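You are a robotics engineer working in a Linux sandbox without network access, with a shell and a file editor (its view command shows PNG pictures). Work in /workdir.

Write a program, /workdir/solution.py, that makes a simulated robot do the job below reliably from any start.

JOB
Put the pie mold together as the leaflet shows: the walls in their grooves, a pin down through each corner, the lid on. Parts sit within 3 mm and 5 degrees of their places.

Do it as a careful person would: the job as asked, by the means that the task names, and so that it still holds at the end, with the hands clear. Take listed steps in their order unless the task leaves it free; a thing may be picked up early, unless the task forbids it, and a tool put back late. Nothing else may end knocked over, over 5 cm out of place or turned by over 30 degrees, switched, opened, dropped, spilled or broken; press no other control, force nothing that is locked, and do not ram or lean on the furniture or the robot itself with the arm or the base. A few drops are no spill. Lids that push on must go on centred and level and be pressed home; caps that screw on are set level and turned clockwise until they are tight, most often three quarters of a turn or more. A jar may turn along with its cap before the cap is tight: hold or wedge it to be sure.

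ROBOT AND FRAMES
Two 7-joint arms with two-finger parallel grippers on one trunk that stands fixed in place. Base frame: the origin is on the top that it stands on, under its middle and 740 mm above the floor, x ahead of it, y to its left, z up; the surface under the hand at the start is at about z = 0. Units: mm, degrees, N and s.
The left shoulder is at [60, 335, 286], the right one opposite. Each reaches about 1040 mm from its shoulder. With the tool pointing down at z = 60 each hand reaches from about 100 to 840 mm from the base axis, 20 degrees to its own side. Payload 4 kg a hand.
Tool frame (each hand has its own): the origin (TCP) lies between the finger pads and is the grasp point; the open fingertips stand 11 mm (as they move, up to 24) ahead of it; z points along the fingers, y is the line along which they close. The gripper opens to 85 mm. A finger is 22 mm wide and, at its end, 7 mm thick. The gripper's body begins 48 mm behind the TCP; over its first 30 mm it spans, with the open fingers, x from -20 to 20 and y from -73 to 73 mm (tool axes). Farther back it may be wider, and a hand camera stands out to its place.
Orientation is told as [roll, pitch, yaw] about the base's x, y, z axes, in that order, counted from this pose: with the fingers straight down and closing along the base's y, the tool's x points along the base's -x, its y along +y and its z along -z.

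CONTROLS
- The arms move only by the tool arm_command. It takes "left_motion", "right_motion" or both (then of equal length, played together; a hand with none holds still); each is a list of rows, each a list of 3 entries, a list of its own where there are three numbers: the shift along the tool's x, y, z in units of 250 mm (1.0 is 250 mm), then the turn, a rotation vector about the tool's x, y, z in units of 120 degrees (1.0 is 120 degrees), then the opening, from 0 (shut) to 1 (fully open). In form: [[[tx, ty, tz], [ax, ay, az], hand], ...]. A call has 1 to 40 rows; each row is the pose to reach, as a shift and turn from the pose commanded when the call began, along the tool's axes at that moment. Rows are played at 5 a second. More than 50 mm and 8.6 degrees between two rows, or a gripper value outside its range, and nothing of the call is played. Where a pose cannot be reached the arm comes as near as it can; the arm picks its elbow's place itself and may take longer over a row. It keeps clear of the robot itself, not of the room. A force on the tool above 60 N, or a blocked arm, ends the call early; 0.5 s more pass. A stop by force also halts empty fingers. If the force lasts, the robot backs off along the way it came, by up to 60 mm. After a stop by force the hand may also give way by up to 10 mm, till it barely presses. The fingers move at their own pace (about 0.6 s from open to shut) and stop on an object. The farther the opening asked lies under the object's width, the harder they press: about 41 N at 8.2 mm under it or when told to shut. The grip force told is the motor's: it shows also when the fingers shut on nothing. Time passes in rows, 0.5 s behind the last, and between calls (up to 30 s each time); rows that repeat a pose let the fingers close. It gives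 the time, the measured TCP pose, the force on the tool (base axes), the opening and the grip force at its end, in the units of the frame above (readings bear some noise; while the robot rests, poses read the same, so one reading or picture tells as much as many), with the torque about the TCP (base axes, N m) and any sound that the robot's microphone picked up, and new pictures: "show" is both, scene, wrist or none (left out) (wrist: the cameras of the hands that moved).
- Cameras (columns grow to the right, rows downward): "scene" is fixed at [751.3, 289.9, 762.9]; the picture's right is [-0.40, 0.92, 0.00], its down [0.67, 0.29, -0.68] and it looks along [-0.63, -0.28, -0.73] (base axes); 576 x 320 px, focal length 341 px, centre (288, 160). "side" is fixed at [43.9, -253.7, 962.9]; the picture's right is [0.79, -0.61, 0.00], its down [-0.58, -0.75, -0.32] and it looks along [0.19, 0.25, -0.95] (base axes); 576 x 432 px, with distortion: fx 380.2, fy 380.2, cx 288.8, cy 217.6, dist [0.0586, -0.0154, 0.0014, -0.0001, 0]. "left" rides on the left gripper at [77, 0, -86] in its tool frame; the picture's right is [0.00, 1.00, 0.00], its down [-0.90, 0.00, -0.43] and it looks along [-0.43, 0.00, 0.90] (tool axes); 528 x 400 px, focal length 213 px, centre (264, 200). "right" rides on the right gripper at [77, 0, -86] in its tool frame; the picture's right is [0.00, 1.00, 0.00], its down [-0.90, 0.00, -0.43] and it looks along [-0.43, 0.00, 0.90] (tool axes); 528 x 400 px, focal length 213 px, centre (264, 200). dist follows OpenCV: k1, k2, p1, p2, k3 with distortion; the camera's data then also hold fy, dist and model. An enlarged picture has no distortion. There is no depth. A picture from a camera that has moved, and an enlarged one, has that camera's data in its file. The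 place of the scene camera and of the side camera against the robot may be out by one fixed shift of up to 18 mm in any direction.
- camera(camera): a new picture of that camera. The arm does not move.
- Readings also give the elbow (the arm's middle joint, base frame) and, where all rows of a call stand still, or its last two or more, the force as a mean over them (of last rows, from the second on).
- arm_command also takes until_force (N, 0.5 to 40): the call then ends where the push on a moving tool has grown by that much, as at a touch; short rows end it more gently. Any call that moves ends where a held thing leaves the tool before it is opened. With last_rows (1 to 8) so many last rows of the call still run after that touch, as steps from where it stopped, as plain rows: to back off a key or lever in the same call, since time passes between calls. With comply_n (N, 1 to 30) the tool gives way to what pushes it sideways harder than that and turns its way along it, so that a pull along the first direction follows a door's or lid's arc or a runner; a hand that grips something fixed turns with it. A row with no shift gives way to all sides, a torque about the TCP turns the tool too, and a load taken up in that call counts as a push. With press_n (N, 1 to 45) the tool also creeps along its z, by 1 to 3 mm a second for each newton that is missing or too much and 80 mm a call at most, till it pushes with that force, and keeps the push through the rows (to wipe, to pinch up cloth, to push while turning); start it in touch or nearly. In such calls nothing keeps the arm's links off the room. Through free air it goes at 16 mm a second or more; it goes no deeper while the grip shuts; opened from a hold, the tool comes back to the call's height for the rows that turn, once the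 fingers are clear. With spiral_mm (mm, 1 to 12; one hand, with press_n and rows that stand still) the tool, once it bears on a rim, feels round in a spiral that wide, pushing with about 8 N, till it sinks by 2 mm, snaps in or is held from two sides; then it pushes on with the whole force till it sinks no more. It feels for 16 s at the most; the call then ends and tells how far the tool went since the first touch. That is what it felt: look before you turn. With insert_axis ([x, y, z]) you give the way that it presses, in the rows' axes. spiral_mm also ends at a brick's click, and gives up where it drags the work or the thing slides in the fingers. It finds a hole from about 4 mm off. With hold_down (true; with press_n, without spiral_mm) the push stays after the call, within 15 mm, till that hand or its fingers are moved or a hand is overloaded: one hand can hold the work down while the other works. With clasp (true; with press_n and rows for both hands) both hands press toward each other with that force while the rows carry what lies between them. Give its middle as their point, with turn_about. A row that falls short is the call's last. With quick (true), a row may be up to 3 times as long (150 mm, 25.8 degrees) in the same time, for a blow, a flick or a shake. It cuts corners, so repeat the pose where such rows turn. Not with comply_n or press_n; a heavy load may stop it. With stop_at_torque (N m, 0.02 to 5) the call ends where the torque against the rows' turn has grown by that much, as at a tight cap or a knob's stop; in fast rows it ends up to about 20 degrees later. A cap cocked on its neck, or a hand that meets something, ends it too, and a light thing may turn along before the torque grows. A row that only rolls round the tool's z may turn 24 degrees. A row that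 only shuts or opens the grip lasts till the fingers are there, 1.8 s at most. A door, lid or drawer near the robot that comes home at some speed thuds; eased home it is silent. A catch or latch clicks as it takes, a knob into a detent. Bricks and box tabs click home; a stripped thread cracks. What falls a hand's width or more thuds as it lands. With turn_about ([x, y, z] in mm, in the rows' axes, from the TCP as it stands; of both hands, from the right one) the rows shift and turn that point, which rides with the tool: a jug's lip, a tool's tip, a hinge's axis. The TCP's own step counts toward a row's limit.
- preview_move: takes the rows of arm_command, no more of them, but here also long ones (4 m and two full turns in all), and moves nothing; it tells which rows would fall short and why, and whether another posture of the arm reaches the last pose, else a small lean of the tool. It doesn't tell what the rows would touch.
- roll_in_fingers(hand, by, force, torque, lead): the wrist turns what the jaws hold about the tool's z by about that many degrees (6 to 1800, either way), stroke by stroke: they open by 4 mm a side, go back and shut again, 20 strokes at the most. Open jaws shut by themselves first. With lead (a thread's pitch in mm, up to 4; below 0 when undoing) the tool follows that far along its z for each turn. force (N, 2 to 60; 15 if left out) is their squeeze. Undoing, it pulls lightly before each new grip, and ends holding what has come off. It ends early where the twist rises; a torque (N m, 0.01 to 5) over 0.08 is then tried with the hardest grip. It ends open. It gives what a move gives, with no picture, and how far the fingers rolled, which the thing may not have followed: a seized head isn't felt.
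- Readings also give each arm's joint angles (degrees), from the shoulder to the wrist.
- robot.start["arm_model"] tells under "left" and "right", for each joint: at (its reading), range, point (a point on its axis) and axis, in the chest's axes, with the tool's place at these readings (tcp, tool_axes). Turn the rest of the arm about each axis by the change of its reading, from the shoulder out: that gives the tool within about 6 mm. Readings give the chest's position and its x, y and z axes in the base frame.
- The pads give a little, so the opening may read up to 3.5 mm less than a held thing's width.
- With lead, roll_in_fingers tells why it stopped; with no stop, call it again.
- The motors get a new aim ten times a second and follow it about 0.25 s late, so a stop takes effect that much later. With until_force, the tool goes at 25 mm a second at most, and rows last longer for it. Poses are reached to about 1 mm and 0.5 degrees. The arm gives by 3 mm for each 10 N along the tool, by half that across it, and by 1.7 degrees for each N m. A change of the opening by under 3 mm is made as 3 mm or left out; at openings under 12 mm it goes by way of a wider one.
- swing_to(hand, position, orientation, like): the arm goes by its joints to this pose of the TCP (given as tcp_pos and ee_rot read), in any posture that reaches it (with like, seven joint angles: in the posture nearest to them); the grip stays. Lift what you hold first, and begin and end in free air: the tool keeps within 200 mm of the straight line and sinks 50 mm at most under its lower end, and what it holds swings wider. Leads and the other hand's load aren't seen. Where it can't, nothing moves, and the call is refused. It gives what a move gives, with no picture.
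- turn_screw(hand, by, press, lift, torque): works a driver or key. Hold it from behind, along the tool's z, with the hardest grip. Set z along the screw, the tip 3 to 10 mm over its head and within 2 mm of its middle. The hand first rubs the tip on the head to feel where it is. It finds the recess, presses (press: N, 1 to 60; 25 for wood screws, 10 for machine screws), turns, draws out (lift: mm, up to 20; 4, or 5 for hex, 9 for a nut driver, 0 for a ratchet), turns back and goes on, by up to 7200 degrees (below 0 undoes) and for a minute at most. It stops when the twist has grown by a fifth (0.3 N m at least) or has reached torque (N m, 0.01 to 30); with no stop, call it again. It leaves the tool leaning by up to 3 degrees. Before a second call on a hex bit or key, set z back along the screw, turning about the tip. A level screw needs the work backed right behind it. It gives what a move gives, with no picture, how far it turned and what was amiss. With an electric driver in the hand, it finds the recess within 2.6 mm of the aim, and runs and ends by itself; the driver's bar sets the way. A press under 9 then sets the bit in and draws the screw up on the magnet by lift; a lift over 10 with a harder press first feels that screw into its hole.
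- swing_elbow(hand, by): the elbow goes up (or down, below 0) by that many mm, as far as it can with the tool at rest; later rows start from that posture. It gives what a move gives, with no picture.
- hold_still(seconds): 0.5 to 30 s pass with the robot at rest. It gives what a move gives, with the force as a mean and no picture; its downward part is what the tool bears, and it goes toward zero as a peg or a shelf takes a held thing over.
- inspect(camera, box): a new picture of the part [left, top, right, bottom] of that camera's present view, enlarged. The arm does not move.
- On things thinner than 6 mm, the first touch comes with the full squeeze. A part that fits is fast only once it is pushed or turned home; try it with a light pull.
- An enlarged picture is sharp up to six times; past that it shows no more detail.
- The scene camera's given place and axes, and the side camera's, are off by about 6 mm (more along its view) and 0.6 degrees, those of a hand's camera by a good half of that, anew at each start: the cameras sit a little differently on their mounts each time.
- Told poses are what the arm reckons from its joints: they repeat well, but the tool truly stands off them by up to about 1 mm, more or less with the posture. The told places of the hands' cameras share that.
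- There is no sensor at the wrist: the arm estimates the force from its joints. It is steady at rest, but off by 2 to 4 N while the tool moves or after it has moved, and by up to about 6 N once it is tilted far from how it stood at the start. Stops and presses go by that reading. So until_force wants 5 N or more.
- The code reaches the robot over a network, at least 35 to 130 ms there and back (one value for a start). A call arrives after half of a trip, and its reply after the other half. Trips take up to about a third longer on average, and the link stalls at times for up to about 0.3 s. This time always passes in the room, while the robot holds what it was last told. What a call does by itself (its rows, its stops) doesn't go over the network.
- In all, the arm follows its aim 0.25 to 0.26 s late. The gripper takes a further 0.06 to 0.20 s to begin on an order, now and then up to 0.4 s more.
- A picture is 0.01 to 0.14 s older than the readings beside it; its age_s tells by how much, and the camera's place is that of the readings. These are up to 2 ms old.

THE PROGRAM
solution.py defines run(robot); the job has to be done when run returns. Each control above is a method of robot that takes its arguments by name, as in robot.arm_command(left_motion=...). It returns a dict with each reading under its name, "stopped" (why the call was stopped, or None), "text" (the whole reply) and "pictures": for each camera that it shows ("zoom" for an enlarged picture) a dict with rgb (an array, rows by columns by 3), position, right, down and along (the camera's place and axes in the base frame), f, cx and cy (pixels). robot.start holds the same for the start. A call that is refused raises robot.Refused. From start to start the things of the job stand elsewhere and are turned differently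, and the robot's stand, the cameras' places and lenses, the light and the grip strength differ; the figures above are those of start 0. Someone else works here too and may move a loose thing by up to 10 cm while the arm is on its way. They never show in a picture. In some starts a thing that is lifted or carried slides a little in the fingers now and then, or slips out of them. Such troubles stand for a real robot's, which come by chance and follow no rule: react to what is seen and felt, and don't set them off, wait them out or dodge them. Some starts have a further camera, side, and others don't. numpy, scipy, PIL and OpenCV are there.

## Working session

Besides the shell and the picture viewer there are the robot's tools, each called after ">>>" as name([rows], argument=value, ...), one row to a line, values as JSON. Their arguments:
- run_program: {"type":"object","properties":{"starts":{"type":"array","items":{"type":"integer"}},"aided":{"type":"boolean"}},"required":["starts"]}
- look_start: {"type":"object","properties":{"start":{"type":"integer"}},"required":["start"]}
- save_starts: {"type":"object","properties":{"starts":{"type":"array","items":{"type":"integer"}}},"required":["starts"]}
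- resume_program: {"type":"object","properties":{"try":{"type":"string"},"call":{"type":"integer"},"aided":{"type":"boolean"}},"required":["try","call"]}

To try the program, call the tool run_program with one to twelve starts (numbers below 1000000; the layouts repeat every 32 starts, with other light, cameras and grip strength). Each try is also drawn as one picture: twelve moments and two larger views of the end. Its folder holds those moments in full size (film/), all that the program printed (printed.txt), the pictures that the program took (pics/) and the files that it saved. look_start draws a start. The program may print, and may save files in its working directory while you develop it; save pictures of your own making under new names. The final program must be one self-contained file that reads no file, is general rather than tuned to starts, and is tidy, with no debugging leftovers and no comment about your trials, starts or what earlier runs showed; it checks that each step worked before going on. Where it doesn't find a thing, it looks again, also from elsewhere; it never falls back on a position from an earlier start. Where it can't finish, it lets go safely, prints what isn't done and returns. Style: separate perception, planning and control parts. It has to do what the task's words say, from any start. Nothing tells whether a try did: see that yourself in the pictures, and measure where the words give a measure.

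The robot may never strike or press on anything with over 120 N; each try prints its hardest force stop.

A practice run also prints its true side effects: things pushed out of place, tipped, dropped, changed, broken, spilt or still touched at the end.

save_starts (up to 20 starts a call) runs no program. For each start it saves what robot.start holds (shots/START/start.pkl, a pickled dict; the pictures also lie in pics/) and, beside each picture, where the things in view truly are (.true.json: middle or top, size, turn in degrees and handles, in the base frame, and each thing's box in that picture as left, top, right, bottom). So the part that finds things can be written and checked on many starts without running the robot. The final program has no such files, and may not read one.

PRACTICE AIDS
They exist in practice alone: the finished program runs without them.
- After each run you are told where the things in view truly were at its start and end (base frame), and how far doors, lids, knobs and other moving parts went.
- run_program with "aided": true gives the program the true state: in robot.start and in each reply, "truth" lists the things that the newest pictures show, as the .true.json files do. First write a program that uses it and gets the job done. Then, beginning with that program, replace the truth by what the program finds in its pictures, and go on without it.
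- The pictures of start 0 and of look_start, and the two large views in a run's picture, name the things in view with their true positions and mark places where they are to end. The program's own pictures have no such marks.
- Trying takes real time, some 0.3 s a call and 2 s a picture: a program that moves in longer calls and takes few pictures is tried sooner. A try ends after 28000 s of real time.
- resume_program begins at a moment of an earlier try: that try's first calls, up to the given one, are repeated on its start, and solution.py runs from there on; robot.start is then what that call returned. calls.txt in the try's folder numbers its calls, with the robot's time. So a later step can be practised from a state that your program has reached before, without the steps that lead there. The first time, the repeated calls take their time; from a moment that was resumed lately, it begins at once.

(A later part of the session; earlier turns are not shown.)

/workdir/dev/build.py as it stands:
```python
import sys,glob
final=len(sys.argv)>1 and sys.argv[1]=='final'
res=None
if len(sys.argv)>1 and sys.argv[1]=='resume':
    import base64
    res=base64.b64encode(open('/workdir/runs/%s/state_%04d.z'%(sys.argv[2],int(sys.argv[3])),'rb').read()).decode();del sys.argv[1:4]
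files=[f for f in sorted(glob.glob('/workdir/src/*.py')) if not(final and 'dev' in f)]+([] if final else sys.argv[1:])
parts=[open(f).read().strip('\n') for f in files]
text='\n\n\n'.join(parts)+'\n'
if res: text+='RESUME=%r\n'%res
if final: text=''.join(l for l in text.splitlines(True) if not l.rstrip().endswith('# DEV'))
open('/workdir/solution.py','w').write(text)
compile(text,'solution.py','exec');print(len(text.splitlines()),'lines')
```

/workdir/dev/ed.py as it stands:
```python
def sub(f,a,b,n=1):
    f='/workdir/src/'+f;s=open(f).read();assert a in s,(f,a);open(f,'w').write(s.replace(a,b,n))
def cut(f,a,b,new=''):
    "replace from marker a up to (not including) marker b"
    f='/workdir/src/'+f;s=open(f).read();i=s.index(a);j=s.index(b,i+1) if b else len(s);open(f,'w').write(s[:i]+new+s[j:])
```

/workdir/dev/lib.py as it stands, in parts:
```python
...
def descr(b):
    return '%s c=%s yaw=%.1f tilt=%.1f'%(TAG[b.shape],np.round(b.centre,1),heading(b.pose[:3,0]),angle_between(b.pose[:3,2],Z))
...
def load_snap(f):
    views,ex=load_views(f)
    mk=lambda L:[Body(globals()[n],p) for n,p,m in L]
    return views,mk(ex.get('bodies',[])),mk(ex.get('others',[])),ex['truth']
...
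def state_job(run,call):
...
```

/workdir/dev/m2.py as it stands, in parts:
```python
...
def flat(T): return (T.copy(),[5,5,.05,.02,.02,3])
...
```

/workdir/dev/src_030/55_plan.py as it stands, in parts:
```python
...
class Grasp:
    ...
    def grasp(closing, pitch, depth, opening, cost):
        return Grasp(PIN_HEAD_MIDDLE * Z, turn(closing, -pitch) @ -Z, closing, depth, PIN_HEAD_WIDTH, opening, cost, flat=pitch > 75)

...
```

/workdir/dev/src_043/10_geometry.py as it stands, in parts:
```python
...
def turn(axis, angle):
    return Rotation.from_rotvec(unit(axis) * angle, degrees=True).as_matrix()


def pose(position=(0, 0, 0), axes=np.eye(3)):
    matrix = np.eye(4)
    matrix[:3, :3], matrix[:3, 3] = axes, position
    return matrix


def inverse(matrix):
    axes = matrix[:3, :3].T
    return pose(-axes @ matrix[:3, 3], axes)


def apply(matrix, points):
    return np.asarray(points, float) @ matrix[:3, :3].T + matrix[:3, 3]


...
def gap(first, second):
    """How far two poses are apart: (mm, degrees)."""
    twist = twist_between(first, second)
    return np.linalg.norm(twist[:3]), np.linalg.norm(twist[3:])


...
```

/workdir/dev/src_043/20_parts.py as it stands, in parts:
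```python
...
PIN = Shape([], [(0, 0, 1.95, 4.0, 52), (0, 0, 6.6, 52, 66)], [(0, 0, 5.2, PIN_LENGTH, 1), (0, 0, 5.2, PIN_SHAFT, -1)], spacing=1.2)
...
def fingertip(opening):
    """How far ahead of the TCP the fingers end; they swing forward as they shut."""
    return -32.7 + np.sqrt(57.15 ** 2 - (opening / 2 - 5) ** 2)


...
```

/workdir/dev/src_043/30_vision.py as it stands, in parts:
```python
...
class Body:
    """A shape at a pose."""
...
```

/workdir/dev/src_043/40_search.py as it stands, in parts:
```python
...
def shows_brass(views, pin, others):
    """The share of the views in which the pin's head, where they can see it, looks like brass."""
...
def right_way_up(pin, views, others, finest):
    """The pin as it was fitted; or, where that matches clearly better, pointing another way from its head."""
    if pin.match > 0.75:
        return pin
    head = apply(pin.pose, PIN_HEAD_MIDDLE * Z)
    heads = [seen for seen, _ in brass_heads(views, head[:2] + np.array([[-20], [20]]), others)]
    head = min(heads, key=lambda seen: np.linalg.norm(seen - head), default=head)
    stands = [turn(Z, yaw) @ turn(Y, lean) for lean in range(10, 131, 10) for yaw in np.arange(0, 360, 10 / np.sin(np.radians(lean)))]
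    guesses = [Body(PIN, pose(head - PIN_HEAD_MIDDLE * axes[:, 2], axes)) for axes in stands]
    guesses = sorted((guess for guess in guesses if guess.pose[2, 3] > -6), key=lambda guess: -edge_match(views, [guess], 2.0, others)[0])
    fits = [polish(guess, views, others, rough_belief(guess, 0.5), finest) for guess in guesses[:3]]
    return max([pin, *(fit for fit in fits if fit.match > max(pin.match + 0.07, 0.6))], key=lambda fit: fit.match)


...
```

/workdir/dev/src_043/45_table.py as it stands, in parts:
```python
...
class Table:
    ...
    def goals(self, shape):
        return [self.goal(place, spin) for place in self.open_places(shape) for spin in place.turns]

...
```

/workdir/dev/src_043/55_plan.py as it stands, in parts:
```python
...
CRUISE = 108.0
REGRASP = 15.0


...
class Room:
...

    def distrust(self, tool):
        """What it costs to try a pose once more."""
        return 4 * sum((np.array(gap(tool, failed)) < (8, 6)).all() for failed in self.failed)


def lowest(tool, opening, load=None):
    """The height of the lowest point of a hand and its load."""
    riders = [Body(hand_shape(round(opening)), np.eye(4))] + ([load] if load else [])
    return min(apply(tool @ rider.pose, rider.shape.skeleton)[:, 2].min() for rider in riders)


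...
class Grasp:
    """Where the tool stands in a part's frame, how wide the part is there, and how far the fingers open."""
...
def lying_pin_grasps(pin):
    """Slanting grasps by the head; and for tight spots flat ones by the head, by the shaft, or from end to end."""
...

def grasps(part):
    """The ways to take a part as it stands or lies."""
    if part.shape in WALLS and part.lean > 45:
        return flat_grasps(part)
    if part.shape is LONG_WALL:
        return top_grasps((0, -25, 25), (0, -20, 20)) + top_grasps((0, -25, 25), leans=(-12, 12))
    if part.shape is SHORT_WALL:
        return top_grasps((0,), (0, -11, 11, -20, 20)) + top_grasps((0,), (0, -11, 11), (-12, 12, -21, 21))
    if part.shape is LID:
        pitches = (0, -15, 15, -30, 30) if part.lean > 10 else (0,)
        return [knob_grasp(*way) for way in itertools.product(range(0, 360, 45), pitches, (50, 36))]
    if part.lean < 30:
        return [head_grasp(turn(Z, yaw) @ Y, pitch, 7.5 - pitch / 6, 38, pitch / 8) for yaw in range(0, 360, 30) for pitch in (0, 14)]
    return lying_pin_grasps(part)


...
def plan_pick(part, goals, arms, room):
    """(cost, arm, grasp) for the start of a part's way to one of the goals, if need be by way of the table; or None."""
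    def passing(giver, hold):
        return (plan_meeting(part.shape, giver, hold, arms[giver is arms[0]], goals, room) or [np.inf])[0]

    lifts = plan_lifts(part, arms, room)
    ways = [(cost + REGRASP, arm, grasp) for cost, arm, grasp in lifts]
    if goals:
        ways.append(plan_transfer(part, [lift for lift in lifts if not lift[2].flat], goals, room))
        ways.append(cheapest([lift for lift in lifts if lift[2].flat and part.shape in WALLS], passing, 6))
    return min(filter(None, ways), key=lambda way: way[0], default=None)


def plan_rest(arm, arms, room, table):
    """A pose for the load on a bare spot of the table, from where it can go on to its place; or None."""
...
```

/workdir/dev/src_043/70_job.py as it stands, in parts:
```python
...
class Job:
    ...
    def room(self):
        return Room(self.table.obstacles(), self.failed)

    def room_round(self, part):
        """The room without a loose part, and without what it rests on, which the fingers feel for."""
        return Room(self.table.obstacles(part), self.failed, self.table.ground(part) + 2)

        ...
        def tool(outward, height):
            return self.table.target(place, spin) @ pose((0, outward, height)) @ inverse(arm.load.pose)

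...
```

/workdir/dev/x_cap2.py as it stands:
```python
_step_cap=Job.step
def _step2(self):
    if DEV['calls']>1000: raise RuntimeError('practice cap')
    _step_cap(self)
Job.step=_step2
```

View /workdir/dev/m.png

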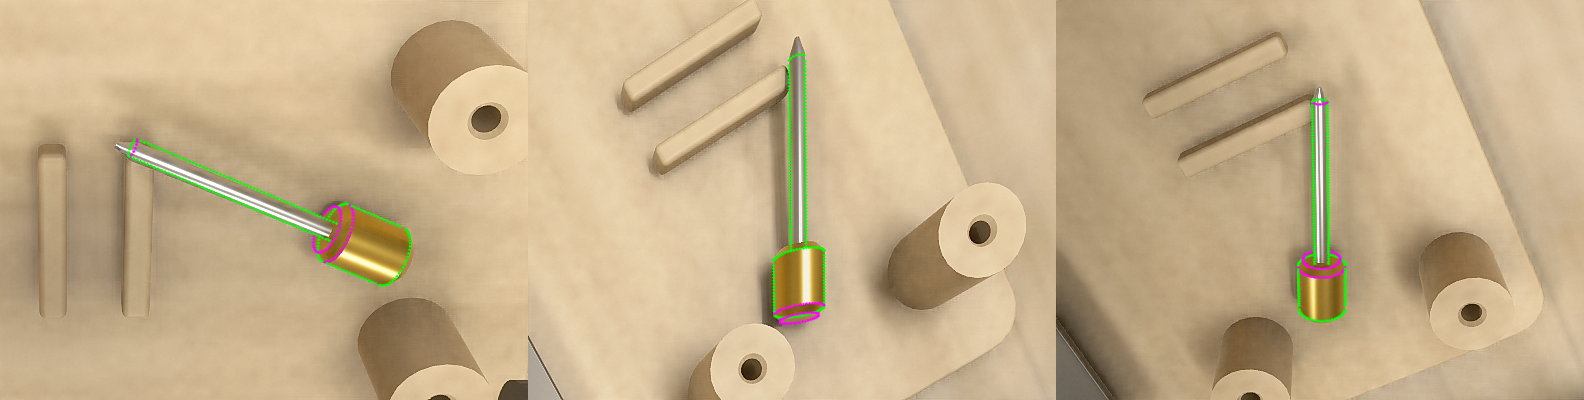

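```bash
cd /workdir; cat > dev/t5.py <<'EOF'
exec(open('/workdir/dev/lib.py').read())
job,T=state_job('043_start176',641);t=job.table
pin=[p for p in t.loose if p.shape is PIN][0]
pin.pose=load_snap(glob.glob('runs/043_start176/055_*.pkl')[0])[1][0].pose
for i in range(5):
    c,arm,g=plan_pick(pin,t.goals(PIN),job.arms,job.room_round(pin))
    print(round(c,1),arm.name,'pads at',(g.tool@g.pads)[:3,3],'width',g.width,'flat',g.flat,(pin.pose@g.tool)[:3,2]);job.failed.append(pin.pose@g.entry)
EOF
python dev/t5.py
cat > dev/e.py <<'EOF'
exec(open('/workdir/dev/ed.py').read())
cut('55_plan.py','''    def distrust(self, tool):''','''def lowest(''','''    def distrust(self, tool):
        """What it costs to try a pose once more, or to bring the fingertips to the same spot another way."""
        same_pose = sum((np.array(gap(tool, failed)) < (8, 6)).all() for failed in self.failed)
        same_spot = sum(np.linalg.norm(apply(tool, fingertip(0) * Z) - apply(failed, fingertip(0) * Z)) < 7 for failed in self.failed)
        return 3 * same_pose + 2 * same_spot


''')
sub('55_plan.py','''    ways = [(cost + REGRASP, arm, grasp) for cost, arm, grasp in lifts]
''','''    ways = [(cost + REGRASP + (LAYING_DOWN if grasp.flat and part.shape is PIN else 0), arm, grasp) for cost, arm, grasp in lifts]
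''')
sub('55_plan.py','''REGRASP = 15.0
''','''REGRASP, LAYING_DOWN = 15.0, 6.0
''')
sub('55_plan.py','''def grasps(part):''','''def upturned_pin_grasps():
    """Slanting grasps by the shaft, with which a pin that is down on its head can be laid flat."""
    closings = [turn(Z, yaw) @ Y for yaw in range(0, 360, 30)]
    return [Grasp(14 * Z, turn(closing, -45) @ Z, closing, 3, 2 * PIN.rods[0, 2], 22, flat=True) for closing in closings]


def grasps(part):''')
sub('55_plan.py','''    return lying_pin_grasps(part)
''','''    return (lying_pin_grasps(part) if part.lean < 160 else []) + (upturned_pin_grasps() if part.lean > 120 else [])
''')
sub('40_search.py','for lean in range(10, 131, 10) for yaw in np.arange(0, 360, 10 / np.sin(np.radians(lean)))]','for lean in range(5, 180, 10) for yaw in np.arange(0, 360, 10 / np.sin(np.radians(lean)))]')
EOF
python dev/e.py; python dev/lint.py; echo new; python dev/t5.py
cat > dev/t6.py <<'EOF'
exec(open('/workdir/dev/lib.py').read())
job,T=state_job('043_start175',696);t=job.table
for n in (49,58,59,61,62):
    views,b,o,T=load_snap(glob.glob('runs/043_start175/%03d_*.pkl'%n)[0])
    p=Body(PIN,b[0].pose);p.match=min(b[0].match,0.5);r=right_way_up(p,views,o,0.7)
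    print(n,descr(b[0]),round(b[0].match,2),'->',descr(r),round(r.match,2),round(shows_brass(views,r,o),2))
    if n in (49,59):
        pin=[q for q in t.loose if q.shape is PIN][0];pin.pose=r.pose
        w=plan_pick(pin,t.goals(PIN),job.arms,job.room_round(pin))
        print('   way',w and (round(w[0],1),w[1].name,(pin.pose@w[2].tool)[:3,3],(pin.pose@w[2].tool)[:3,2]))
        if w and n==59:
            arm=w[1];arm.grasp=w[2];arm.load=Body(PIN,inverse(w[2].tool));t.loose.remove(pin)
            rest=plan_rest(arm,job.arms,job.room(),t);tool=rest@w[2].tool
            print('   rest',descr(Body(PIN,rest)),tool[:3,2],tool[:3,0],'lowest',lowest(tool,4),lowest(tool,20));arm.load=None
job,T=state_job('043_start170',2084);t=job.table
pin=[p for p in t.loose if p.shape is PIN][0];w=plan_pick(pin,t.goals(PIN),job.arms,job.room_round(pin));print('170',w[0],w[2].flat)
EOF
python dev/t6.py
```

```text
17.9 left pads at [ 0.  0. 14.] width 3.9 flat True [-0.01 -0.02 -1.  ]
18.0 left pads at [ 0.  0. 14.] width 3.9 flat True [-0.01 -0.02 -1.  ]
18.1 left pads at [ 0.  0. 14.] width 3.9 flat True [ 0.08  0.17 -0.98]
18.4 left pads at [ 0.  0. 25.] width 3.9 flat True [-0.01 -0.02 -1.  ]
18.4 left pads at [ 0.  0. 25.] width 3.9 flat True [ 0.08  0.17 -0.98]
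undefined set()
unused ['run', 'persistent_id', 'persistent_load']
attrs {'CELL', '__dict__', 'STOREY'}
new
23.9 left pads at [ 0.  0. 14.] width 3.9 flat True [-0.01 -0.02 -1.  ]
24.4 left pads at [ 0.  0. 25.] width 3.9 flat True [-0.01 -0.02 -1.  ]
24.4 right pads at [ 0.  0. 36.] width 3.9 flat True [-0.01 -0.02 -1.  ]
26.0 left pads at [ 0.  0. 14.] width 3.9 flat True [-0.01 -0.02 -1.  ]
26.4 left pads at [ 0.  0. 25.] width 3.9 flat True [ 0.08  0.17 -0.98]
49 pin c=[245.8  38.3  27.1] yaw=40.9 tilt=134.9 0.0 -> pin c=[245.5  38.   27.8] yaw=46.9 tilt=136.6 0.79 1.0
   way None
58 pin c=[234.7  26.4  30.1] yaw=41.3 tilt=152.4 0.0 -> pin c=[228.2  22.8  33.5] yaw=164.1 tilt=179.7 0.87 0.75
59 pin c=[228.1  22.8  33.6] yaw=40.3 tilt=179.8 0.0 -> pin c=[228.1  22.8  33.4] yaw=164.4 tilt=179.8 0.89 0.81
   way (np.float64(23.2), 'right', array([238.64,  11.92,  68.52]), array([-0.49,  0.51, -0.71]))
   rest pin c=[ 270.  -270.     6.6] yaw=30.0 tilt=90.0 [-0.35  0.61 -0.71] [-0.35  0.61  0.71] lowest -3.3027072418667203 -3.2034659805250385
61 pin c=[224.   48.6   0.2] yaw=107.6 tilt=94.4 0.0 -> pin c=[228.  23.  34.] yaw=13.2 tilt=179.8 0.89 0.88
62 pin c=[224.4  47.7   7. ] yaw=113.4 tilt=90.7 0.0 -> pin c=[228.   23.   33.7] yaw=164.2 tilt=179.7 0.89 0.71
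170 17.29707696355001 False
```

```bash
cd /workdir; awk '$1>640 && $1<1340' runs/043_start176/log.txt | grep -B1 -E "  hover" | grep -E "travel|hover" | cut -c1-150; grep -A12 "^ 656 .*final" runs/043_start176/log.txt | cut -c1-200
```

```text
 654 132   travel left 6 [ 228. -133.  130.] [68. 35. -3. 93.  1. 51. 45.] 
 656 132   hover pin 0.70 [ 236.2 -116.5   14.4] yaw=-82.1 lean=91.1 <[ 0.2  0.5 -1.6] 0 t92>
 739 148   travel left 28 [ 223. -136.  128.] [ 100.   43.   49.   93.  -35.   61. -106.] 
 741 148   hover pin 0.76 [ 232.3 -116.5   16.3] yaw=-113.3 lean=95.0 <[-0.7  0.5  1.3] 0 t90>
 822 165   travel left 10 [ 214. -158.  128.] [76. 44. -2. 76. 10. 70. 33.] 
 824 166   hover pin 0.75 [ 232.3 -116.4   12.9] yaw=62.8 lean=88.4 <[ 0.3  0.6 -2.1] 0 t90>
 908 183   travel left 29 [ 230. -141.  128.] [  98.   43.   46.   91.  -33.   61. -110.] 
 910 183   hover pin 0.78 [ 238.8 -120.6   15.4] yaw=-120.3 lean=93.0 <[-0.2  0.4  0.4] 0 t90>
 992 199   travel left 6 [ 233. -131.  128.] [78. 36. 12. 92. -8. 54. 50.] 
 994 199   hover pin 0.73 [ 238.3 -120.5   13. ] yaw=71.3 lean=88.1 <[ 0.3  0.5 -2. ] 0 t90>
1076 216   travel left 11 [ 221. -151.  128.] [73. 43. -6. 78. 13. 69. 34.] 
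1078 216   hover pin 0.72 [ 236.7 -120.1   12.5] yaw=62.5 lean=87.5 <[-0.3  0.9 -2.5] 0 t90>
1161 233   travel left 28 [ 231. -131.  129.] [  95.   40.   42.   94.  -30.   58. -105.] 
1163 233   hover pin 0.75 [ 236.3 -123.3   16.7] yaw=-115.2 lean=98.1 <[-0.7 -0.3  1.7] 0 t90>
1247 248   travel left 29 [ 215. -162.  128.] [ 104.   53.   54.   77.  -31.   76. -112.] 
1249 248   hover pin 0.73 [ 236.4 -122.3   13.7] yaw=51.4 lean=88.9 <[ 0.4  0.7 -1.3] 0 t90>
1331 264   travel left 6 [ 236. -122.  128.] [76. 35. 10. 94. -7. 52. 56.] 
1333 264   hover pin 0.73 [ 235.9 -122.3   12.4] yaw=44.4 lean=87.0 <[-0.1  0.7 -2.6] 0 t90>
 656 132   final pin 0.76 [ 235.7 -116.9   15.2] yaw=-101.5 lean=91.3 <[-0.3  0.1 -0.8] 0 t92>
 658 132    feel False [0.2 0.1 0. ] [-0.7 -2.9  1. ]
 660 132    stopped left stopped in row 14 (left hand): the force on the tool changed by as much as was asked; the commanded pose now lies on the row's line, as far along as the tool got [ 227.8 -134.
 661 132    stopped left stopped in row 5 (left hand): the force on the tool changed by as much as was asked; the commanded pose now lies on the row's line, as far along as the tool got [ 228.1 -134.8
 661 132    feel True [ 1.  -0.3  4.7] [-1.2  0.4  1.1]
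 663 132   grip left 0.0 [-1.6 -2.1  0.7]
 664 132 SETBACK the fingers missed a corner pin 
 671 132   travel right 5 [ 232. -299.  341.] [ 20. -20.   7. 115.   2.  84. 106.] 
 677 132   travel right 7 [261. -80. 341.] [ 36.   2. -15.  98.   1.  80.  98.] 
 683 132   travel right 7 [469. -87. 323.] [ 18.  24.  -4.  75. -14.  83. 100.] 
 689 133   travel right 12 [ 402. -329.  341.] [10.  4. 11. 96. -1. 80. 61.] 
 698 133   travel left 6 [467. 145. 330.] [ 18.  21.   6.  78. -16.  86. 109.] 
 704 133   travel left 11 [403. 415. 347.] [ 5.  6. 22. 94. -2. 81. 77.] 
```

```bash
cd /workdir; sed -i 's/>1000/>1150/' dev/x_cap2.py; python dev/build.py resume 043_start175 696 dev/x_cap2.py
```

```text
2606 lines
```

>>> resume_program(try="043_start175", call=696, aided=true)

```text
start 175: the program ran to its end; ended at 1263 s after 186 calls; force stops 0; side effects: none; picture: runs/044_start175/film.png
truly, at the start (base frame, mm): pie mold base middle [212.0, 137.0, 4.0], turned -83.0 degrees; long mold wall middle [245.0, 354.0, 41.0], turned 0.0 degrees; short mold wall middle [221.0, -242.0, 33.0], turned 26.0 degrees; long mold wall middle [245.0, 419.0, 41.0], turned 0.0 degrees; short mold wall middle [75.0, -238.0, 33.0], turned 24.0 degrees; corner pin middle [176.0, 291.0, 42.0], turned -90.0 degrees; corner pin middle [241.0, 291.0, 42.0], turned -90.0 degrees; corner pin middle [161.0, -29.0, 42.0], turned -90.0 degrees; corner pin middle [226.0, -29.0, 42.0], turned -90.0 degrees; pie mold lid middle [307.0, -105.0, 24.0], turned -90.0 degrees; leaflet middle [466.0, 33.0, 133.0], turned -89.0 degrees; mold parts board middle [245.0, -100.0, 17.0], turned -90.0 degrees; sweet bun middle [807.0, 159.0, 286.0]; mold parts board middle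 [245.0, 360.0, 17.0], turned -90.0 degrees; chip cookie middle [807.0, 0.0, 119.0], turned -83.0 degrees; chocolate cookie middle [794.0, 179.0, 119.0], turned -96.0 degrees
truly, at the end (base frame, mm): pie mold base middle [212.0, 137.0, 4.0], turned -83.0 degrees; long mold wall middle [172.0, 131.0, 37.0], turned -83.0 degrees; short mold wall middle [223.0, 57.0, 37.0], turned 8.0 degrees; long mold wall middle [253.0, 142.0, 37.0], turned 98.0 degrees; short mold wall middle [202.0, 217.0, 37.0], turned -173.0 degrees; corner pin middle [158.0, 215.0, 54.0], turned -79.0 degrees; corner pin middle [246.0, 227.0, 54.0], turned -78.0 degrees; corner pin middle [179.0, 46.0, 54.0], turned 83.0 degrees; corner pin middle [268.0, 58.0, 54.0], turned -83.0 degrees; pie mold lid middle [213.0, 137.0, 79.0], turned -82.0 degrees; leaflet middle [466.0, 33.0, 133.0], turned -89.0 degrees; mold parts board middle [245.0, -106.0, 17.0], turned -88.0 degrees; mold parts board middle [245.0, 370.0, 17.0], turned -90.0 degrees
the pie mold is together
```

```bash
cd /workdir; W=170 dev/L 175 | grep -E "fit|set down|SETBACK|DROP|drag|exit|grip|wipe|refresh|search|load" | head -60
```

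```text
698 fit pin 0.78 [223.8 17.1 28.4] yaw=41.7 lean=136.3 <[-4.2 -5.9 -5.6] 0 t180> right 22.1
707 refresh pin 0.00 [231. 4.9 30.4] yaw=40.8 lean=144.4 <[3. -18.1 -3.6] 0 t180>
715 refresh pin 0.81 [228.4 22.9 33.8] yaw=49.3 lean=179.9 <[0.4 -0.1 -0.2] 0 t180>
728 grip left 4.0 [0.3 -2.3 1.3]
730 load pin 0.55 [228.1 22.7 34.1] yaw=49.3 lean=179.9 <[0.1 -0.3 0.1] 0 t180> [0.1 0.1 -0.1 0. -0.1 -0.]
730 exit [0. 0. 9.]
731 set down at [253. -241. 7.] 29.999999999999993
735 load pin 0.62 [271.1 -270.1 114.3] yaw=29.9 lean=90.0 <[0.1 -0.1 0.3] 0 t90> [0.1 -0. -0.1 -0. -0.1 0.]
743 fit pin 0.57 [269.8 -269.5 9.9] yaw=30.2 lean=90.3 <[1.8 0.5 2.9] 0 t90> right 14.2
755 refresh pin 0.79 [268.4 -270. 6.1] yaw=28.7 lean=87.8 <[0.4 0. -0.9] 0 t90>
768 grip right 13.1 [-0.7 -0.9 -1.2]
770 load pin 0.54 [268.4 -269.6 6.5] yaw=29.2 lean=88.7 <[0.4 -0.6 -0.5] 0 t90> [-0.4 -0.1 1.2 0.1 -0.1 -0.1]
770 exit [0. 0. 9.]
777 load pin 0.61 [180. 46.2 154.8] yaw=-82.4 lean=0.4 <[0. 0.2 0.8] 0 t1> [-0.4 -0.1 1.2 0.1 -0.1 -0.1]
819 fit lid 0.76 [306.7 -105.4 25.2] yaw=90.0 lean=0.6 <[-0.3 4.6 1.2] -2 t0> right 1.6
828 refresh lid 0.78 [307.3 -109.9 24.2] yaw=91.7 lean=0.3 <[0.3 0.1 0.2] -0 t0>
839 grip right 23.6 [1.4 0.9 1.5]
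839 exit [0. 0. 9.]
845 load lid 0.58 [211.8 136.7 126.7] yaw=97.2 lean=0.6 <[-0.2 -0.3 -0.3] 0 t0> [-0.6 0. -0.2 -0.2 0.3 -0.2]
853 load lid 0.64 [212.1 136.7 109.5] yaw=97.2 lean=0.2 <[0.1 -0.3 0.5] 0 t0> [-0.5 0. -0.3 -0.2 0.3 -0.2]
861 load lid 0.64 [212.4 136.4 95.7] yaw=97.6 lean=0.3 <[-0.6 -0.6 -0.3] -0 t0> [-0.5 0. -0.1 -0.1 0.3 -0.1]
```

```bash
cd /workdir; cp -r src dev/src_045; python dev/build.py final; cp solution.py dev/solution_045.py; grep -nE "DEV|log\(|snap\(|dump\(|keep\(|truth|open\(|pickle|RESUME" solution.py; awk 'length>150' solution.py | wc -l; head -14 solution.py; grep -n "print(" solution.py
```

```text
2470 lines
384:        return cv2.GaussianBlur(np.log(self.rgb.astype(np.float32) + 14), (0, 0), 0.8)
2
"""Puts the pie mold together: long walls, short walls, four corner pins, then the lid."""

import functools
import itertools

import cv2
import numpy as np
from scipy.spatial.transform import Rotation


# ======================================================================================
# Geometry: poses are 4 x 4 matrices, lengths are mm, angles are degrees
# ======================================================================================

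2135:                print(f"a {NAMES[place.shape]} does not sit in its place")
2447:                print("setback:", setback)
2460:                print("setback:", setback)
2462:        print("not in place: " + ", ".join(undone) if undone else "the pie mold is together")
```

>>> run_program(starts=[220,221,222,223,224,225,226,227,228,229], aided=false)

```text
start 220: the program ran to its end; ended at 1292 s after 893 calls; force stops 0; side effects: none; picture: runs/045_start220/film.png
truly, at the start (base frame, mm): pie mold base middle [267.0, 18.0, 4.0], turned -88.0 degrees; long mold wall middle [330.0, 119.0, 33.0], turned -6.0 degrees; short mold wall middle [263.0, -323.0, 12.0], turned -74.0 degrees; long mold wall middle [316.0, 284.0, 41.0], turned 177.0 degrees; short mold wall middle [170.0, -331.0, 33.0], turned 143.0 degrees; corner pin middle [226.0, 190.0, 42.0], turned -90.0 degrees; corner pin middle [291.0, 191.0, 42.0], turned -90.0 degrees; corner pin middle [211.0, -129.0, 42.0], turned -90.0 degrees; corner pin middle [276.0, -129.0, 42.0], turned -90.0 degrees; pie mold lid middle [374.0, -142.0, 24.0], turned -92.0 degrees; leaflet middle [548.0, 42.0, 133.0], turned -91.0 degrees; sweet bun middle [857.0, 59.0, 286.0]; chocolate cookie middle [844.0, 79.0, 119.0], turned -96.0 degrees; cherry cookie middle [850.0, -11.0, 119.0], turned -78.0 degrees; chip cookie middle [857.0, -100.0, 119.0], turned -83.0 degrees; mold parts board middle [295.0, -200.0, 17.0], turned -90.0 degrees
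truly, at the end (base frame, mm): pie mold base middle [267.0, 18.0, 4.0], turned -88.0 degrees; long mold wall middle [227.0, 16.0, 37.0], turned -88.0 degrees; short mold wall middle [270.0, -63.0, 37.0], turned 2.0 degrees; long mold wall middle [308.0, 19.0, 37.0], turned 92.0 degrees; short mold wall middle [265.0, 100.0, 37.0], turned -178.0 degrees; corner pin middle [220.0, 102.0, 54.0], turned -89.0 degrees; corner pin middle [309.0, 105.0, 54.0], turned -87.0 degrees; corner pin middle [225.0, -69.0, 54.0], turned -89.0 degrees; corner pin middle [314.0, -66.0, 54.0], turned -91.0 degrees; pie mold lid middle [267.0, 19.0, 79.0], turned -88.0 degrees; mold parts board middle [295.0, -200.0, 17.0], turned -90.0 degrees; leaflet middle [548.0, 42.0, 133.0], turned -91.0 degrees; mold parts board middle [295.0, 260.0, 17.0], turned -90.0 degrees
setback: the right arm was stopped: stopped in row 4 (right hand): the held thing left the tool; the commanded pose is now the measured one
a lid does not sit in its place
the pie mold is together

start 221: the program ran to its end; ended at 959 s after 679 calls; force stops 0; side effects: none; picture: runs/045_start221/film.png
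truly, at the start (base frame, mm): pie mold base middle [265.0, 76.0, 4.0], turned -93.0 degrees; long mold wall middle [221.0, 190.0, 33.0], turned 179.0 degrees; short mold wall middle [245.0, -156.0, 41.0], turned 0.0 degrees; long mold wall middle [365.0, 372.0, 41.0], turned -81.0 degrees; short mold wall middle [185.0, -262.0, 33.0], turned -35.0 degrees; corner pin middle [226.0, 240.0, 42.0], turned -90.0 degrees; corner pin middle [291.0, 241.0, 42.0], turned -90.0 degrees; corner pin middle [211.0, -79.0, 42.0], turned -90.0 degrees; corner pin middle [276.0, -79.0, 42.0], turned -90.0 degrees; pie mold lid middle [361.0, -72.0, 24.0], turned 81.0 degrees; leaflet middle [547.0, 114.0, 133.0], turned -93.0 degrees; mold parts board middle [295.0, 310.0, 17.0], turned -90.0 degrees; mold parts board middle [295.0, -150.0, 17.0], turned -90.0 degrees; sweet bun middle [872.0, -17.0, 284.0]; chip cookie middle [857.0, -50.0, 119.0], turned -83.0 degrees; sweet bun middle [857.0, 109.0, 286.0]
truly, at the end (base frame, mm): pie mold base middle [265.0, 76.0, 4.0], turned -93.0 degrees; long mold wall middle [305.0, 74.0, 37.0], turned 87.0 degrees; short mold wall middle [261.0, -5.0, 37.0], turned -3.0 degrees; long mold wall middle [224.0, 78.0, 37.0], turned -93.0 degrees; short mold wall middle [269.0, 157.0, 37.0], turned 177.0 degrees; corner pin middle [224.0, 163.0, 54.0], turned -92.0 degrees; corner pin middle [314.0, 159.0, 54.0], turned -92.0 degrees; corner pin middle [216.0, -7.0, 54.0], turned -122.0 degrees; corner pin middle [305.0, -11.0, 54.0], turned -92.0 degrees; pie mold lid middle [265.0, 77.0, 79.0], turned 87.0 degrees; mold parts board middle [295.0, -150.0, 17.0], turned -90.0 degrees; leaflet middle [547.0, 114.0, 133.0], turned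 -93.0 degrees; mold parts board middle [295.0, 310.0, 17.0], turned -90.0 degrees
the pie mold is together

start 222: the program ran to its end; ended at 1105 s after 758 calls; force stops 0; side effects: none; picture: runs/045_start222/film.png
truly, at the start (base frame, mm): pie mold base middle [185.0, 137.0, 4.0], turned -66.0 degrees; long mold wall middle [245.0, 354.0, 41.0], turned 0.0 degrees; short mold wall middle [78.0, -140.0, 33.0], turned 8.0 degrees; long mold wall middle [246.0, 496.0, 33.0], turned -1.0 degrees; short mold wall middle [280.0, -240.0, 33.0], turned 45.0 degrees; corner pin middle [176.0, 291.0, 42.0], turned -90.0 degrees; corner pin middle [241.0, 291.0, 42.0], turned -90.0 degrees; corner pin middle [161.0, -29.0, 42.0], turned -90.0 degrees; corner pin middle [226.0, -29.0, 42.0], turned -90.0 degrees; pie mold lid middle [320.0, 22.0, 24.0], turned -69.0 degrees; leaflet middle [495.0, 130.0, 133.0], turned -90.0 degrees; mold parts board middle [245.0, -100.0, 17.0], turned -90.0 degrees; sweet bun middle [807.0, 159.0, 286.0]; chocolate cookie middle [794.0, 179.0, 119.0], turned -96.0 degrees; chip cookie middle [807.0, 0.0, 119.0], turned -83.0 degrees; sweet bun middle [822.0, 33.0, 284.0]
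truly, at the end (base frame, mm): pie mold base middle [185.0, 137.0, 4.0], turned -66.0 degrees; long mold wall middle [222.0, 153.0, 37.0], turned 115.0 degrees; short mold wall middle [151.0, 211.0, 37.0], turned -155.0 degrees; long mold wall middle [148.0, 120.0, 37.0], turned -65.0 degrees; short mold wall middle [219.0, 63.0, 37.0], turned 24.0 degrees; corner pin middle [109.0, 197.0, 54.0], turned -36.0 degrees; corner pin middle [190.0, 232.0, 54.0], turned -97.0 degrees; corner pin middle [180.0, 41.0, 54.0], turned -96.0 degrees; corner pin middle [261.0, 78.0, 54.0], turned -95.0 degrees; pie mold lid middle [184.0, 137.0, 79.0], turned -65.0 degrees; mold parts board middle [245.0, -100.0, 17.0], turned -90.0 degrees; mold parts board middle [245.0, 360.0, 17.0], turned -90.0 degrees; leaflet middle [495.0, 130.0, 133.0], turned -90.0 degrees
the pie mold is together

start 223: the program ran to its end; ended at 1134 s after 784 calls; force stops 0; side effects: none; picture: runs/045_start223/film.png
truly, at the start (base frame, mm): pie mold base middle [234.0, 74.0, 4.0], turned -93.0 degrees; long mold wall middle [295.0, 304.0, 41.0], turned 0.0 degrees; short mold wall middle [238.0, -265.0, 17.0], turned -161.0 degrees; long mold wall middle [389.0, 451.0, 33.0], turned 150.0 degrees; short mold wall middle [200.0, -251.0, 11.0], turned 7.0 degrees; corner pin middle [226.0, 241.0, 42.0], turned -90.0 degrees; corner pin middle [291.0, 241.0, 42.0], turned -90.0 degrees; corner pin middle [210.0, -79.0, 42.0], turned -90.0 degrees; corner pin middle [276.0, -79.0, 42.0], turned -90.0 degrees; pie mold lid middle [369.0, -91.0, 24.0], turned -108.0 degrees; leaflet middle [548.0, 31.0, 133.0], turned -91.0 degrees; mold parts board middle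 [295.0, 310.0, 17.0], turned -90.0 degrees; mold parts board middle [295.0, -150.0, 17.0], turned -90.0 degrees; sweet bun middle [857.0, 109.0, 286.0]; chocolate cookie middle [844.0, 129.0, 119.0], turned -96.0 degrees
truly, at the end (base frame, mm): pie mold base middle [234.0, 74.0, 4.0], turned -93.0 degrees; long mold wall middle [193.0, 75.0, 37.0], turned -93.0 degrees; short mold wall middle [230.0, -8.0, 37.0], turned -3.0 degrees; long mold wall middle [274.0, 72.0, 37.0], turned 88.0 degrees; short mold wall middle [237.0, 155.0, 37.0], turned 176.0 degrees; corner pin middle [193.0, 161.0, 54.0], turned -94.0 degrees; corner pin middle [282.0, 156.0, 54.0], turned -62.0 degrees; corner pin middle [185.0, -10.0, 54.0], turned -93.0 degrees; corner pin middle [274.0, -14.0, 54.0], turned -64.0 degrees; pie mold lid middle [233.0, 73.0, 79.0], turned -93.0 degrees; mold parts board middle [295.0, -150.0, 17.0], turned -90.0 degrees; leaflet middle [548.0, 31.0, 133.0], turned -91.0 degrees; mold parts board middle [295.0, 310.0, 17.0], turned -90.0 degrees
setback: no short wall is in sight
the pie mold is together

start 224: the program ran to its end; ended at 920 s after 660 calls; force stops 0; side effects: none; picture: runs/045_start224/film.png
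truly, at the start (base frame, mm): pie mold base middle [257.0, 92.0, 4.0], turned -104.0 degrees; long mold wall middle [295.0, 304.0, 41.0], turned 0.0 degrees; short mold wall middle [264.0, -289.0, 33.0], turned 20.0 degrees; long mold wall middle [298.0, 438.0, 33.0], turned -173.0 degrees; short mold wall middle [131.0, -201.0, 33.0], turned 62.0 degrees; corner pin middle [226.0, 241.0, 42.0], turned -90.0 degrees; corner pin middle [291.0, 241.0, 42.0], turned -90.0 degrees; corner pin middle [211.0, -79.0, 42.0], turned -90.0 degrees; corner pin middle [276.0, -79.0, 42.0], turned -90.0 degrees; pie mold lid middle [357.0, -155.0, 24.0], turned -90.0 degrees; leaflet middle [540.0, -57.0, 133.0], turned -87.0 degrees; mold parts board middle [295.0, -150.0, 17.0], turned -90.0 degrees; mold parts board middle [295.0, 310.0, 17.0], turned -90.0 degrees; sweet bun middle [857.0, 109.0, 286.0]; chocolate cookie middle [844.0, 129.0, 119.0], turned -96.0 degrees
truly, at the end (base frame, mm): pie mold base middle [257.0, 92.0, 4.0], turned -104.0 degrees; long mold wall middle [217.0, 101.0, 37.0], turned -104.0 degrees; short mold wall middle [237.0, 13.0, 37.0], turned -14.0 degrees; long mold wall middle [296.0, 82.0, 37.0], turned 76.0 degrees; short mold wall middle [276.0, 170.0, 37.0], turned 166.0 degrees; corner pin middle [234.0, 185.0, 54.0], turned -49.0 degrees; corner pin middle [320.0, 163.0, 54.0], turned -77.0 degrees; corner pin middle [192.0, 19.0, 54.0], turned -74.0 degrees; corner pin middle [279.0, -2.0, 54.0], turned -103.0 degrees; pie mold lid middle [256.0, 92.0, 79.0], turned -104.0 degrees; mold parts board middle [295.0, -150.0, 17.0], turned -90.0 degrees; leaflet middle [540.0, -57.0, 133.0], turned -87.0 degrees; mold parts board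 middle [295.0, 310.0, 17.0], turned -90.0 degrees
the pie mold is together

start 225: the program ran to its end; ended at 967 s after 706 calls; force stops 0; side effects: none; picture: runs/045_start225/film.png
truly, at the start (base frame, mm): pie mold base middle [186.0, 136.0, 4.0], turned -76.0 degrees; long mold wall middle [311.0, 279.0, 41.0], turned -111.0 degrees; short mold wall middle [226.0, -236.0, 33.0], turned -10.0 degrees; long mold wall middle [311.0, 471.0, 33.0], turned -8.0 degrees; short mold wall middle [87.0, -198.0, 33.0], turned 60.0 degrees; corner pin middle [176.0, 290.0, 42.0], turned -90.0 degrees; corner pin middle [241.0, 291.0, 42.0], turned -90.0 degrees; corner pin middle [161.0, -29.0, 42.0], turned -90.0 degrees; corner pin middle [226.0, -29.0, 42.0], turned -90.0 degrees; pie mold lid middle [302.0, -77.0, 24.0], turned -80.0 degrees; leaflet middle [492.0, 76.0, 133.0], turned -83.0 degrees; mold parts board middle [245.0, -100.0, 17.0], turned -90.0 degrees; sweet bun middle [807.0, 159.0, 286.0]; chocolate cookie middle [794.0, 179.0, 119.0], turned -96.0 degrees; mold parts board middle [245.0, 360.0, 17.0], turned -90.0 degrees; cherry cookie middle [800.0, 89.0, 119.0], turned -78.0 degrees
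truly, at the end (base frame, mm): pie mold base middle [186.0, 136.0, 4.0], turned -76.0 degrees; long mold wall middle [225.0, 146.0, 37.0], turned 105.0 degrees; short mold wall middle [206.0, 57.0, 37.0], turned 15.0 degrees; long mold wall middle [146.0, 126.0, 37.0], turned -76.0 degrees; short mold wall middle [166.0, 215.0, 37.0], turned -166.0 degrees; corner pin middle [122.0, 208.0, 54.0], turned -77.0 degrees; corner pin middle [207.0, 229.0, 54.0], turned -77.0 degrees; corner pin middle [163.0, 42.0, 54.0], turned -46.0 degrees; corner pin middle [250.0, 64.0, 54.0], turned -77.0 degrees; pie mold lid middle [186.0, 136.0, 79.0], turned -75.0 degrees; mold parts board middle [245.0, -100.0, 17.0], turned -90.0 degrees; leaflet middle [492.0, 76.0, 133.0], turned -83.0 degrees; mold parts board middle [245.0, 360.0, 17.0], turned -90.0 degrees
the pie mold is together

start 226: the program ran to its end; ended at 1524 s after 1088 calls; force stops 0; side effects: none; picture: runs/045_start226/film.png
truly, at the start (base frame, mm): pie mold base middle [269.0, 94.0, 4.0], turned -105.0 degrees; long mold wall middle [295.0, 304.0, 41.0], turned 0.0 degrees; short mold wall middle [252.0, -291.0, 7.0], turned 14.0 degrees; long mold wall middle [325.0, 440.0, 38.0], turned 119.0 degrees; short mold wall middle [80.0, -183.0, 33.0], turned -16.0 degrees; corner pin middle [226.0, 241.0, 42.0], turned -90.0 degrees; corner pin middle [291.0, 241.0, 42.0], turned -90.0 degrees; corner pin middle [211.0, -79.0, 42.0], turned -90.0 degrees; corner pin middle [276.0, -79.0, 42.0], turned -90.0 degrees; pie mold lid middle [357.0, -155.0, 24.0], turned -90.0 degrees; leaflet middle [537.0, -28.0, 133.0], turned -92.0 degrees; mold parts board middle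 [295.0, -150.0, 17.0], turned -90.0 degrees; mold parts board middle [295.0, 310.0, 17.0], turned -90.0 degrees; sweet bun middle [857.0, 109.0, 286.0]
truly, at the end (base frame, mm): pie mold base middle [269.0, 94.0, 4.0], turned -105.0 degrees; long mold wall middle [230.0, 105.0, 37.0], turned -106.0 degrees; short mold wall middle [290.0, 172.0, 37.0], turned 164.0 degrees; long mold wall middle [308.0, 83.0, 37.0], turned 75.0 degrees; short mold wall middle [247.0, 16.0, 37.0], turned -15.0 degrees; corner pin middle [248.0, 188.0, 54.0], turned 74.0 degrees; corner pin middle [334.0, 164.0, 54.0], turned -105.0 degrees; corner pin middle [203.0, 24.0, 54.0], turned -74.0 degrees; corner pin middle [289.0, 0.0, 54.0], turned 151.0 degrees; pie mold lid middle [268.0, 94.0, 79.0], turned -106.0 degrees; mold parts board middle [295.0, -150.0, 17.0], turned -90.0 degrees; leaflet middle [537.0, -28.0, 133.0], turned -92.0 degrees; mold parts board middle [295.0, 310.0, 17.0], turned -90.0 degrees
setback: the left arm was stopped: stopped in row 6 (left hand): the held thing left the tool; the commanded pose is now the measured one
setback: a corner pin slipped out of the fingers
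setback: the left arm was stopped: stopped in row 1 (left hand): the held thing left the tool; the commanded pose is now the measured one
setback: the right arm was stopped: stopped in row 5 (right hand): the held thing left the tool; the commanded pose is now the measured one
the pie mold is together

start 227: the program ran to its end; ended at 1065 s after 797 calls; force stops 0; side effects: none; picture: runs/045_start227/film.png
truly, at the start (base frame, mm): pie mold base middle [265.0, 80.0, 4.0], turned -90.0 degrees; long mold wall middle [388.0, 247.0, 41.0], turned 91.0 degrees; short mold wall middle [79.0, -156.0, 33.0], turned -46.0 degrees; long mold wall middle [290.0, 444.0, 33.0], turned 176.0 degrees; short mold wall middle [173.0, -280.0, 33.0], turned -12.0 degrees; corner pin middle [226.0, 240.0, 42.0], turned -90.0 degrees; corner pin middle [291.0, 241.0, 42.0], turned -90.0 degrees; corner pin middle [211.0, -79.0, 42.0], turned -90.0 degrees; corner pin middle [276.0, -79.0, 42.0], turned -90.0 degrees; pie mold lid middle [335.0, -14.0, 22.0], turned -176.0 degrees; leaflet middle [545.0, 112.0, 133.0], turned -89.0 degrees; mold parts board middle [295.0, -150.0, 17.0], turned -90.0 degrees; mold parts board middle [295.0, 310.0, 17.0], turned -90.0 degrees; chip cookie middle [857.0, -50.0, 119.0], turned -83.0 degrees
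truly, at the end (base frame, mm): pie mold base middle [265.0, 80.0, 4.0], turned -90.0 degrees; long mold wall middle [305.0, 79.0, 37.0], turned 90.0 degrees; short mold wall middle [265.0, 161.0, 37.0], turned 179.0 degrees; long mold wall middle [224.0, 80.0, 37.0], turned -90.0 degrees; short mold wall middle [265.0, -1.0, 37.0], turned -1.0 degrees; corner pin middle [220.0, 166.0, 54.0], turned -120.0 degrees; corner pin middle [310.0, 165.0, 54.0], turned -91.0 degrees; corner pin middle [220.0, -5.0, 54.0], turned -90.0 degrees; corner pin middle [309.0, -5.0, 54.0], turned -70.0 degrees; pie mold lid middle [265.0, 80.0, 79.0], turned 90.0 degrees; mold parts board middle [295.0, -150.0, 17.0], turned -90.0 degrees; leaflet middle [545.0, 112.0, 133.0], turned -89.0 degrees; mold parts board middle [295.0, 310.0, 17.0], turned -90.0 degrees
setback: the left arm was stopped: stopped in row 8 (left hand): the held thing left the tool; the commanded pose is now the measured one
the pie mold is together

start 228: the program ran to its end; ended at 999 s after 747 calls; force stops 0; side effects: none; picture: runs/045_start228/film.png
truly, at the start (base frame, mm): pie mold base middle [267.0, 91.0, 4.0], turned -112.0 degrees; long mold wall middle [265.0, 333.0, 41.0], turned -3.0 degrees; short mold wall middle [127.0, -229.0, 33.0], turned 142.0 degrees; long mold wall middle [268.0, 398.0, 41.0], turned -3.0 degrees; short mold wall middle [347.0, -280.0, 33.0], turned 178.0 degrees; corner pin middle [193.0, 273.0, 42.0], turned -93.0 degrees; corner pin middle [257.0, 270.0, 42.0], turned -93.0 degrees; corner pin middle [211.0, -79.0, 42.0], turned -90.0 degrees; corner pin middle [276.0, -79.0, 42.0], turned -90.0 degrees; pie mold lid middle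 [357.0, -155.0, 24.0], turned -90.0 degrees; leaflet middle [531.0, -6.0, 133.0], turned -87.0 degrees; mold parts board middle [295.0, -150.0, 17.0], turned -90.0 degrees; mold parts board middle [265.0, 339.0, 17.0], turned -93.0 degrees; sweet bun middle [872.0, -17.0, 284.0]; chip cookie middle [857.0, -50.0, 119.0], turned -83.0 degrees
truly, at the end (base frame, mm): pie mold base middle [267.0, 91.0, 4.0], turned -112.0 degrees; long mold wall middle [305.0, 76.0, 37.0], turned 68.0 degrees; short mold wall middle [237.0, 16.0, 37.0], turned -22.0 degrees; long mold wall middle [229.0, 106.0, 37.0], turned -113.0 degrees; short mold wall middle [298.0, 166.0, 37.0], turned 158.0 degrees; corner pin middle [341.0, 153.0, 54.0], turned -116.0 degrees; corner pin middle [259.0, 186.0, 54.0], turned -115.0 degrees; corner pin middle [194.0, 30.0, 54.0], turned -82.0 degrees; corner pin middle [277.0, -5.0, 54.0], turned -83.0 degrees; pie mold lid middle [268.0, 91.0, 79.0], turned -112.0 degrees; leaflet middle [531.0, -6.0, 133.0], turned -87.0 degrees; mold parts board middle [295.0, -150.0, 17.0], turned -90.0 degrees; mold parts board middle [265.0, 339.0, 17.0], turned -93.0 degrees
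setback: the left arm was stopped: stopped in row 4 (left hand): the held thing left the tool; the commanded pose is now the measured one
the pie mold is together

start 229: the program ran to its end; ended at 960 s after 686 calls; force stops 0; side effects: none; picture: runs/045_start229/film.png
truly, at the start (base frame, mm): pie mold base middle [205.0, 121.0, 4.0], turned -101.0 degrees; long mold wall middle [292.0, 222.0, 33.0], turned -6.0 degrees; short mold wall middle [72.0, -162.0, 33.0], turned -156.0 degrees; long mold wall middle [235.0, 511.0, 12.0], turned -24.0 degrees; short mold wall middle [272.0, -237.0, 33.0], turned 6.0 degrees; corner pin middle [176.0, 290.0, 42.0], turned -90.0 degrees; corner pin middle [241.0, 291.0, 42.0], turned -90.0 degrees; corner pin middle [161.0, -29.0, 42.0], turned -90.0 degrees; corner pin middle [226.0, -29.0, 42.0], turned -90.0 degrees; pie mold lid middle [307.0, -105.0, 24.0], turned -90.0 degrees; leaflet middle [495.0, 130.0, 133.0], turned -90.0 degrees; mold parts board middle [245.0, -100.0, 17.0], turned -90.0 degrees; sweet bun middle [807.0, 159.0, 286.0]; mold parts board middle [245.0, 360.0, 17.0], turned -90.0 degrees; sweet bun middle [822.0, 33.0, 284.0]; chocolate cookie middle [794.0, 179.0, 119.0], turned -96.0 degrees
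truly, at the end (base frame, mm): pie mold base middle [205.0, 121.0, 4.0], turned -101.0 degrees; long mold wall middle [245.0, 113.0, 37.0], turned 79.0 degrees; short mold wall middle [220.0, 201.0, 37.0], turned 169.0 degrees; long mold wall middle [165.0, 129.0, 37.0], turned -101.0 degrees; short mold wall middle [189.0, 41.0, 37.0], turned -12.0 degrees; corner pin middle [178.0, 213.0, 54.0], turned -102.0 degrees; corner pin middle [264.0, 196.0, 54.0], turned -72.0 degrees; corner pin middle [144.0, 46.0, 54.0], turned -102.0 degrees; corner pin middle [232.0, 28.0, 54.0], turned -71.0 degrees; pie mold lid middle [204.0, 121.0, 79.0], turned -101.0 degrees; mold parts board middle [245.0, -100.0, 17.0], turned -90.0 degrees; leaflet middle [495.0, 130.0, 133.0], turned -90.0 degrees; mold parts board middle [245.0, 360.0, 17.0], turned -90.0 degrees
the pie mold is together
```

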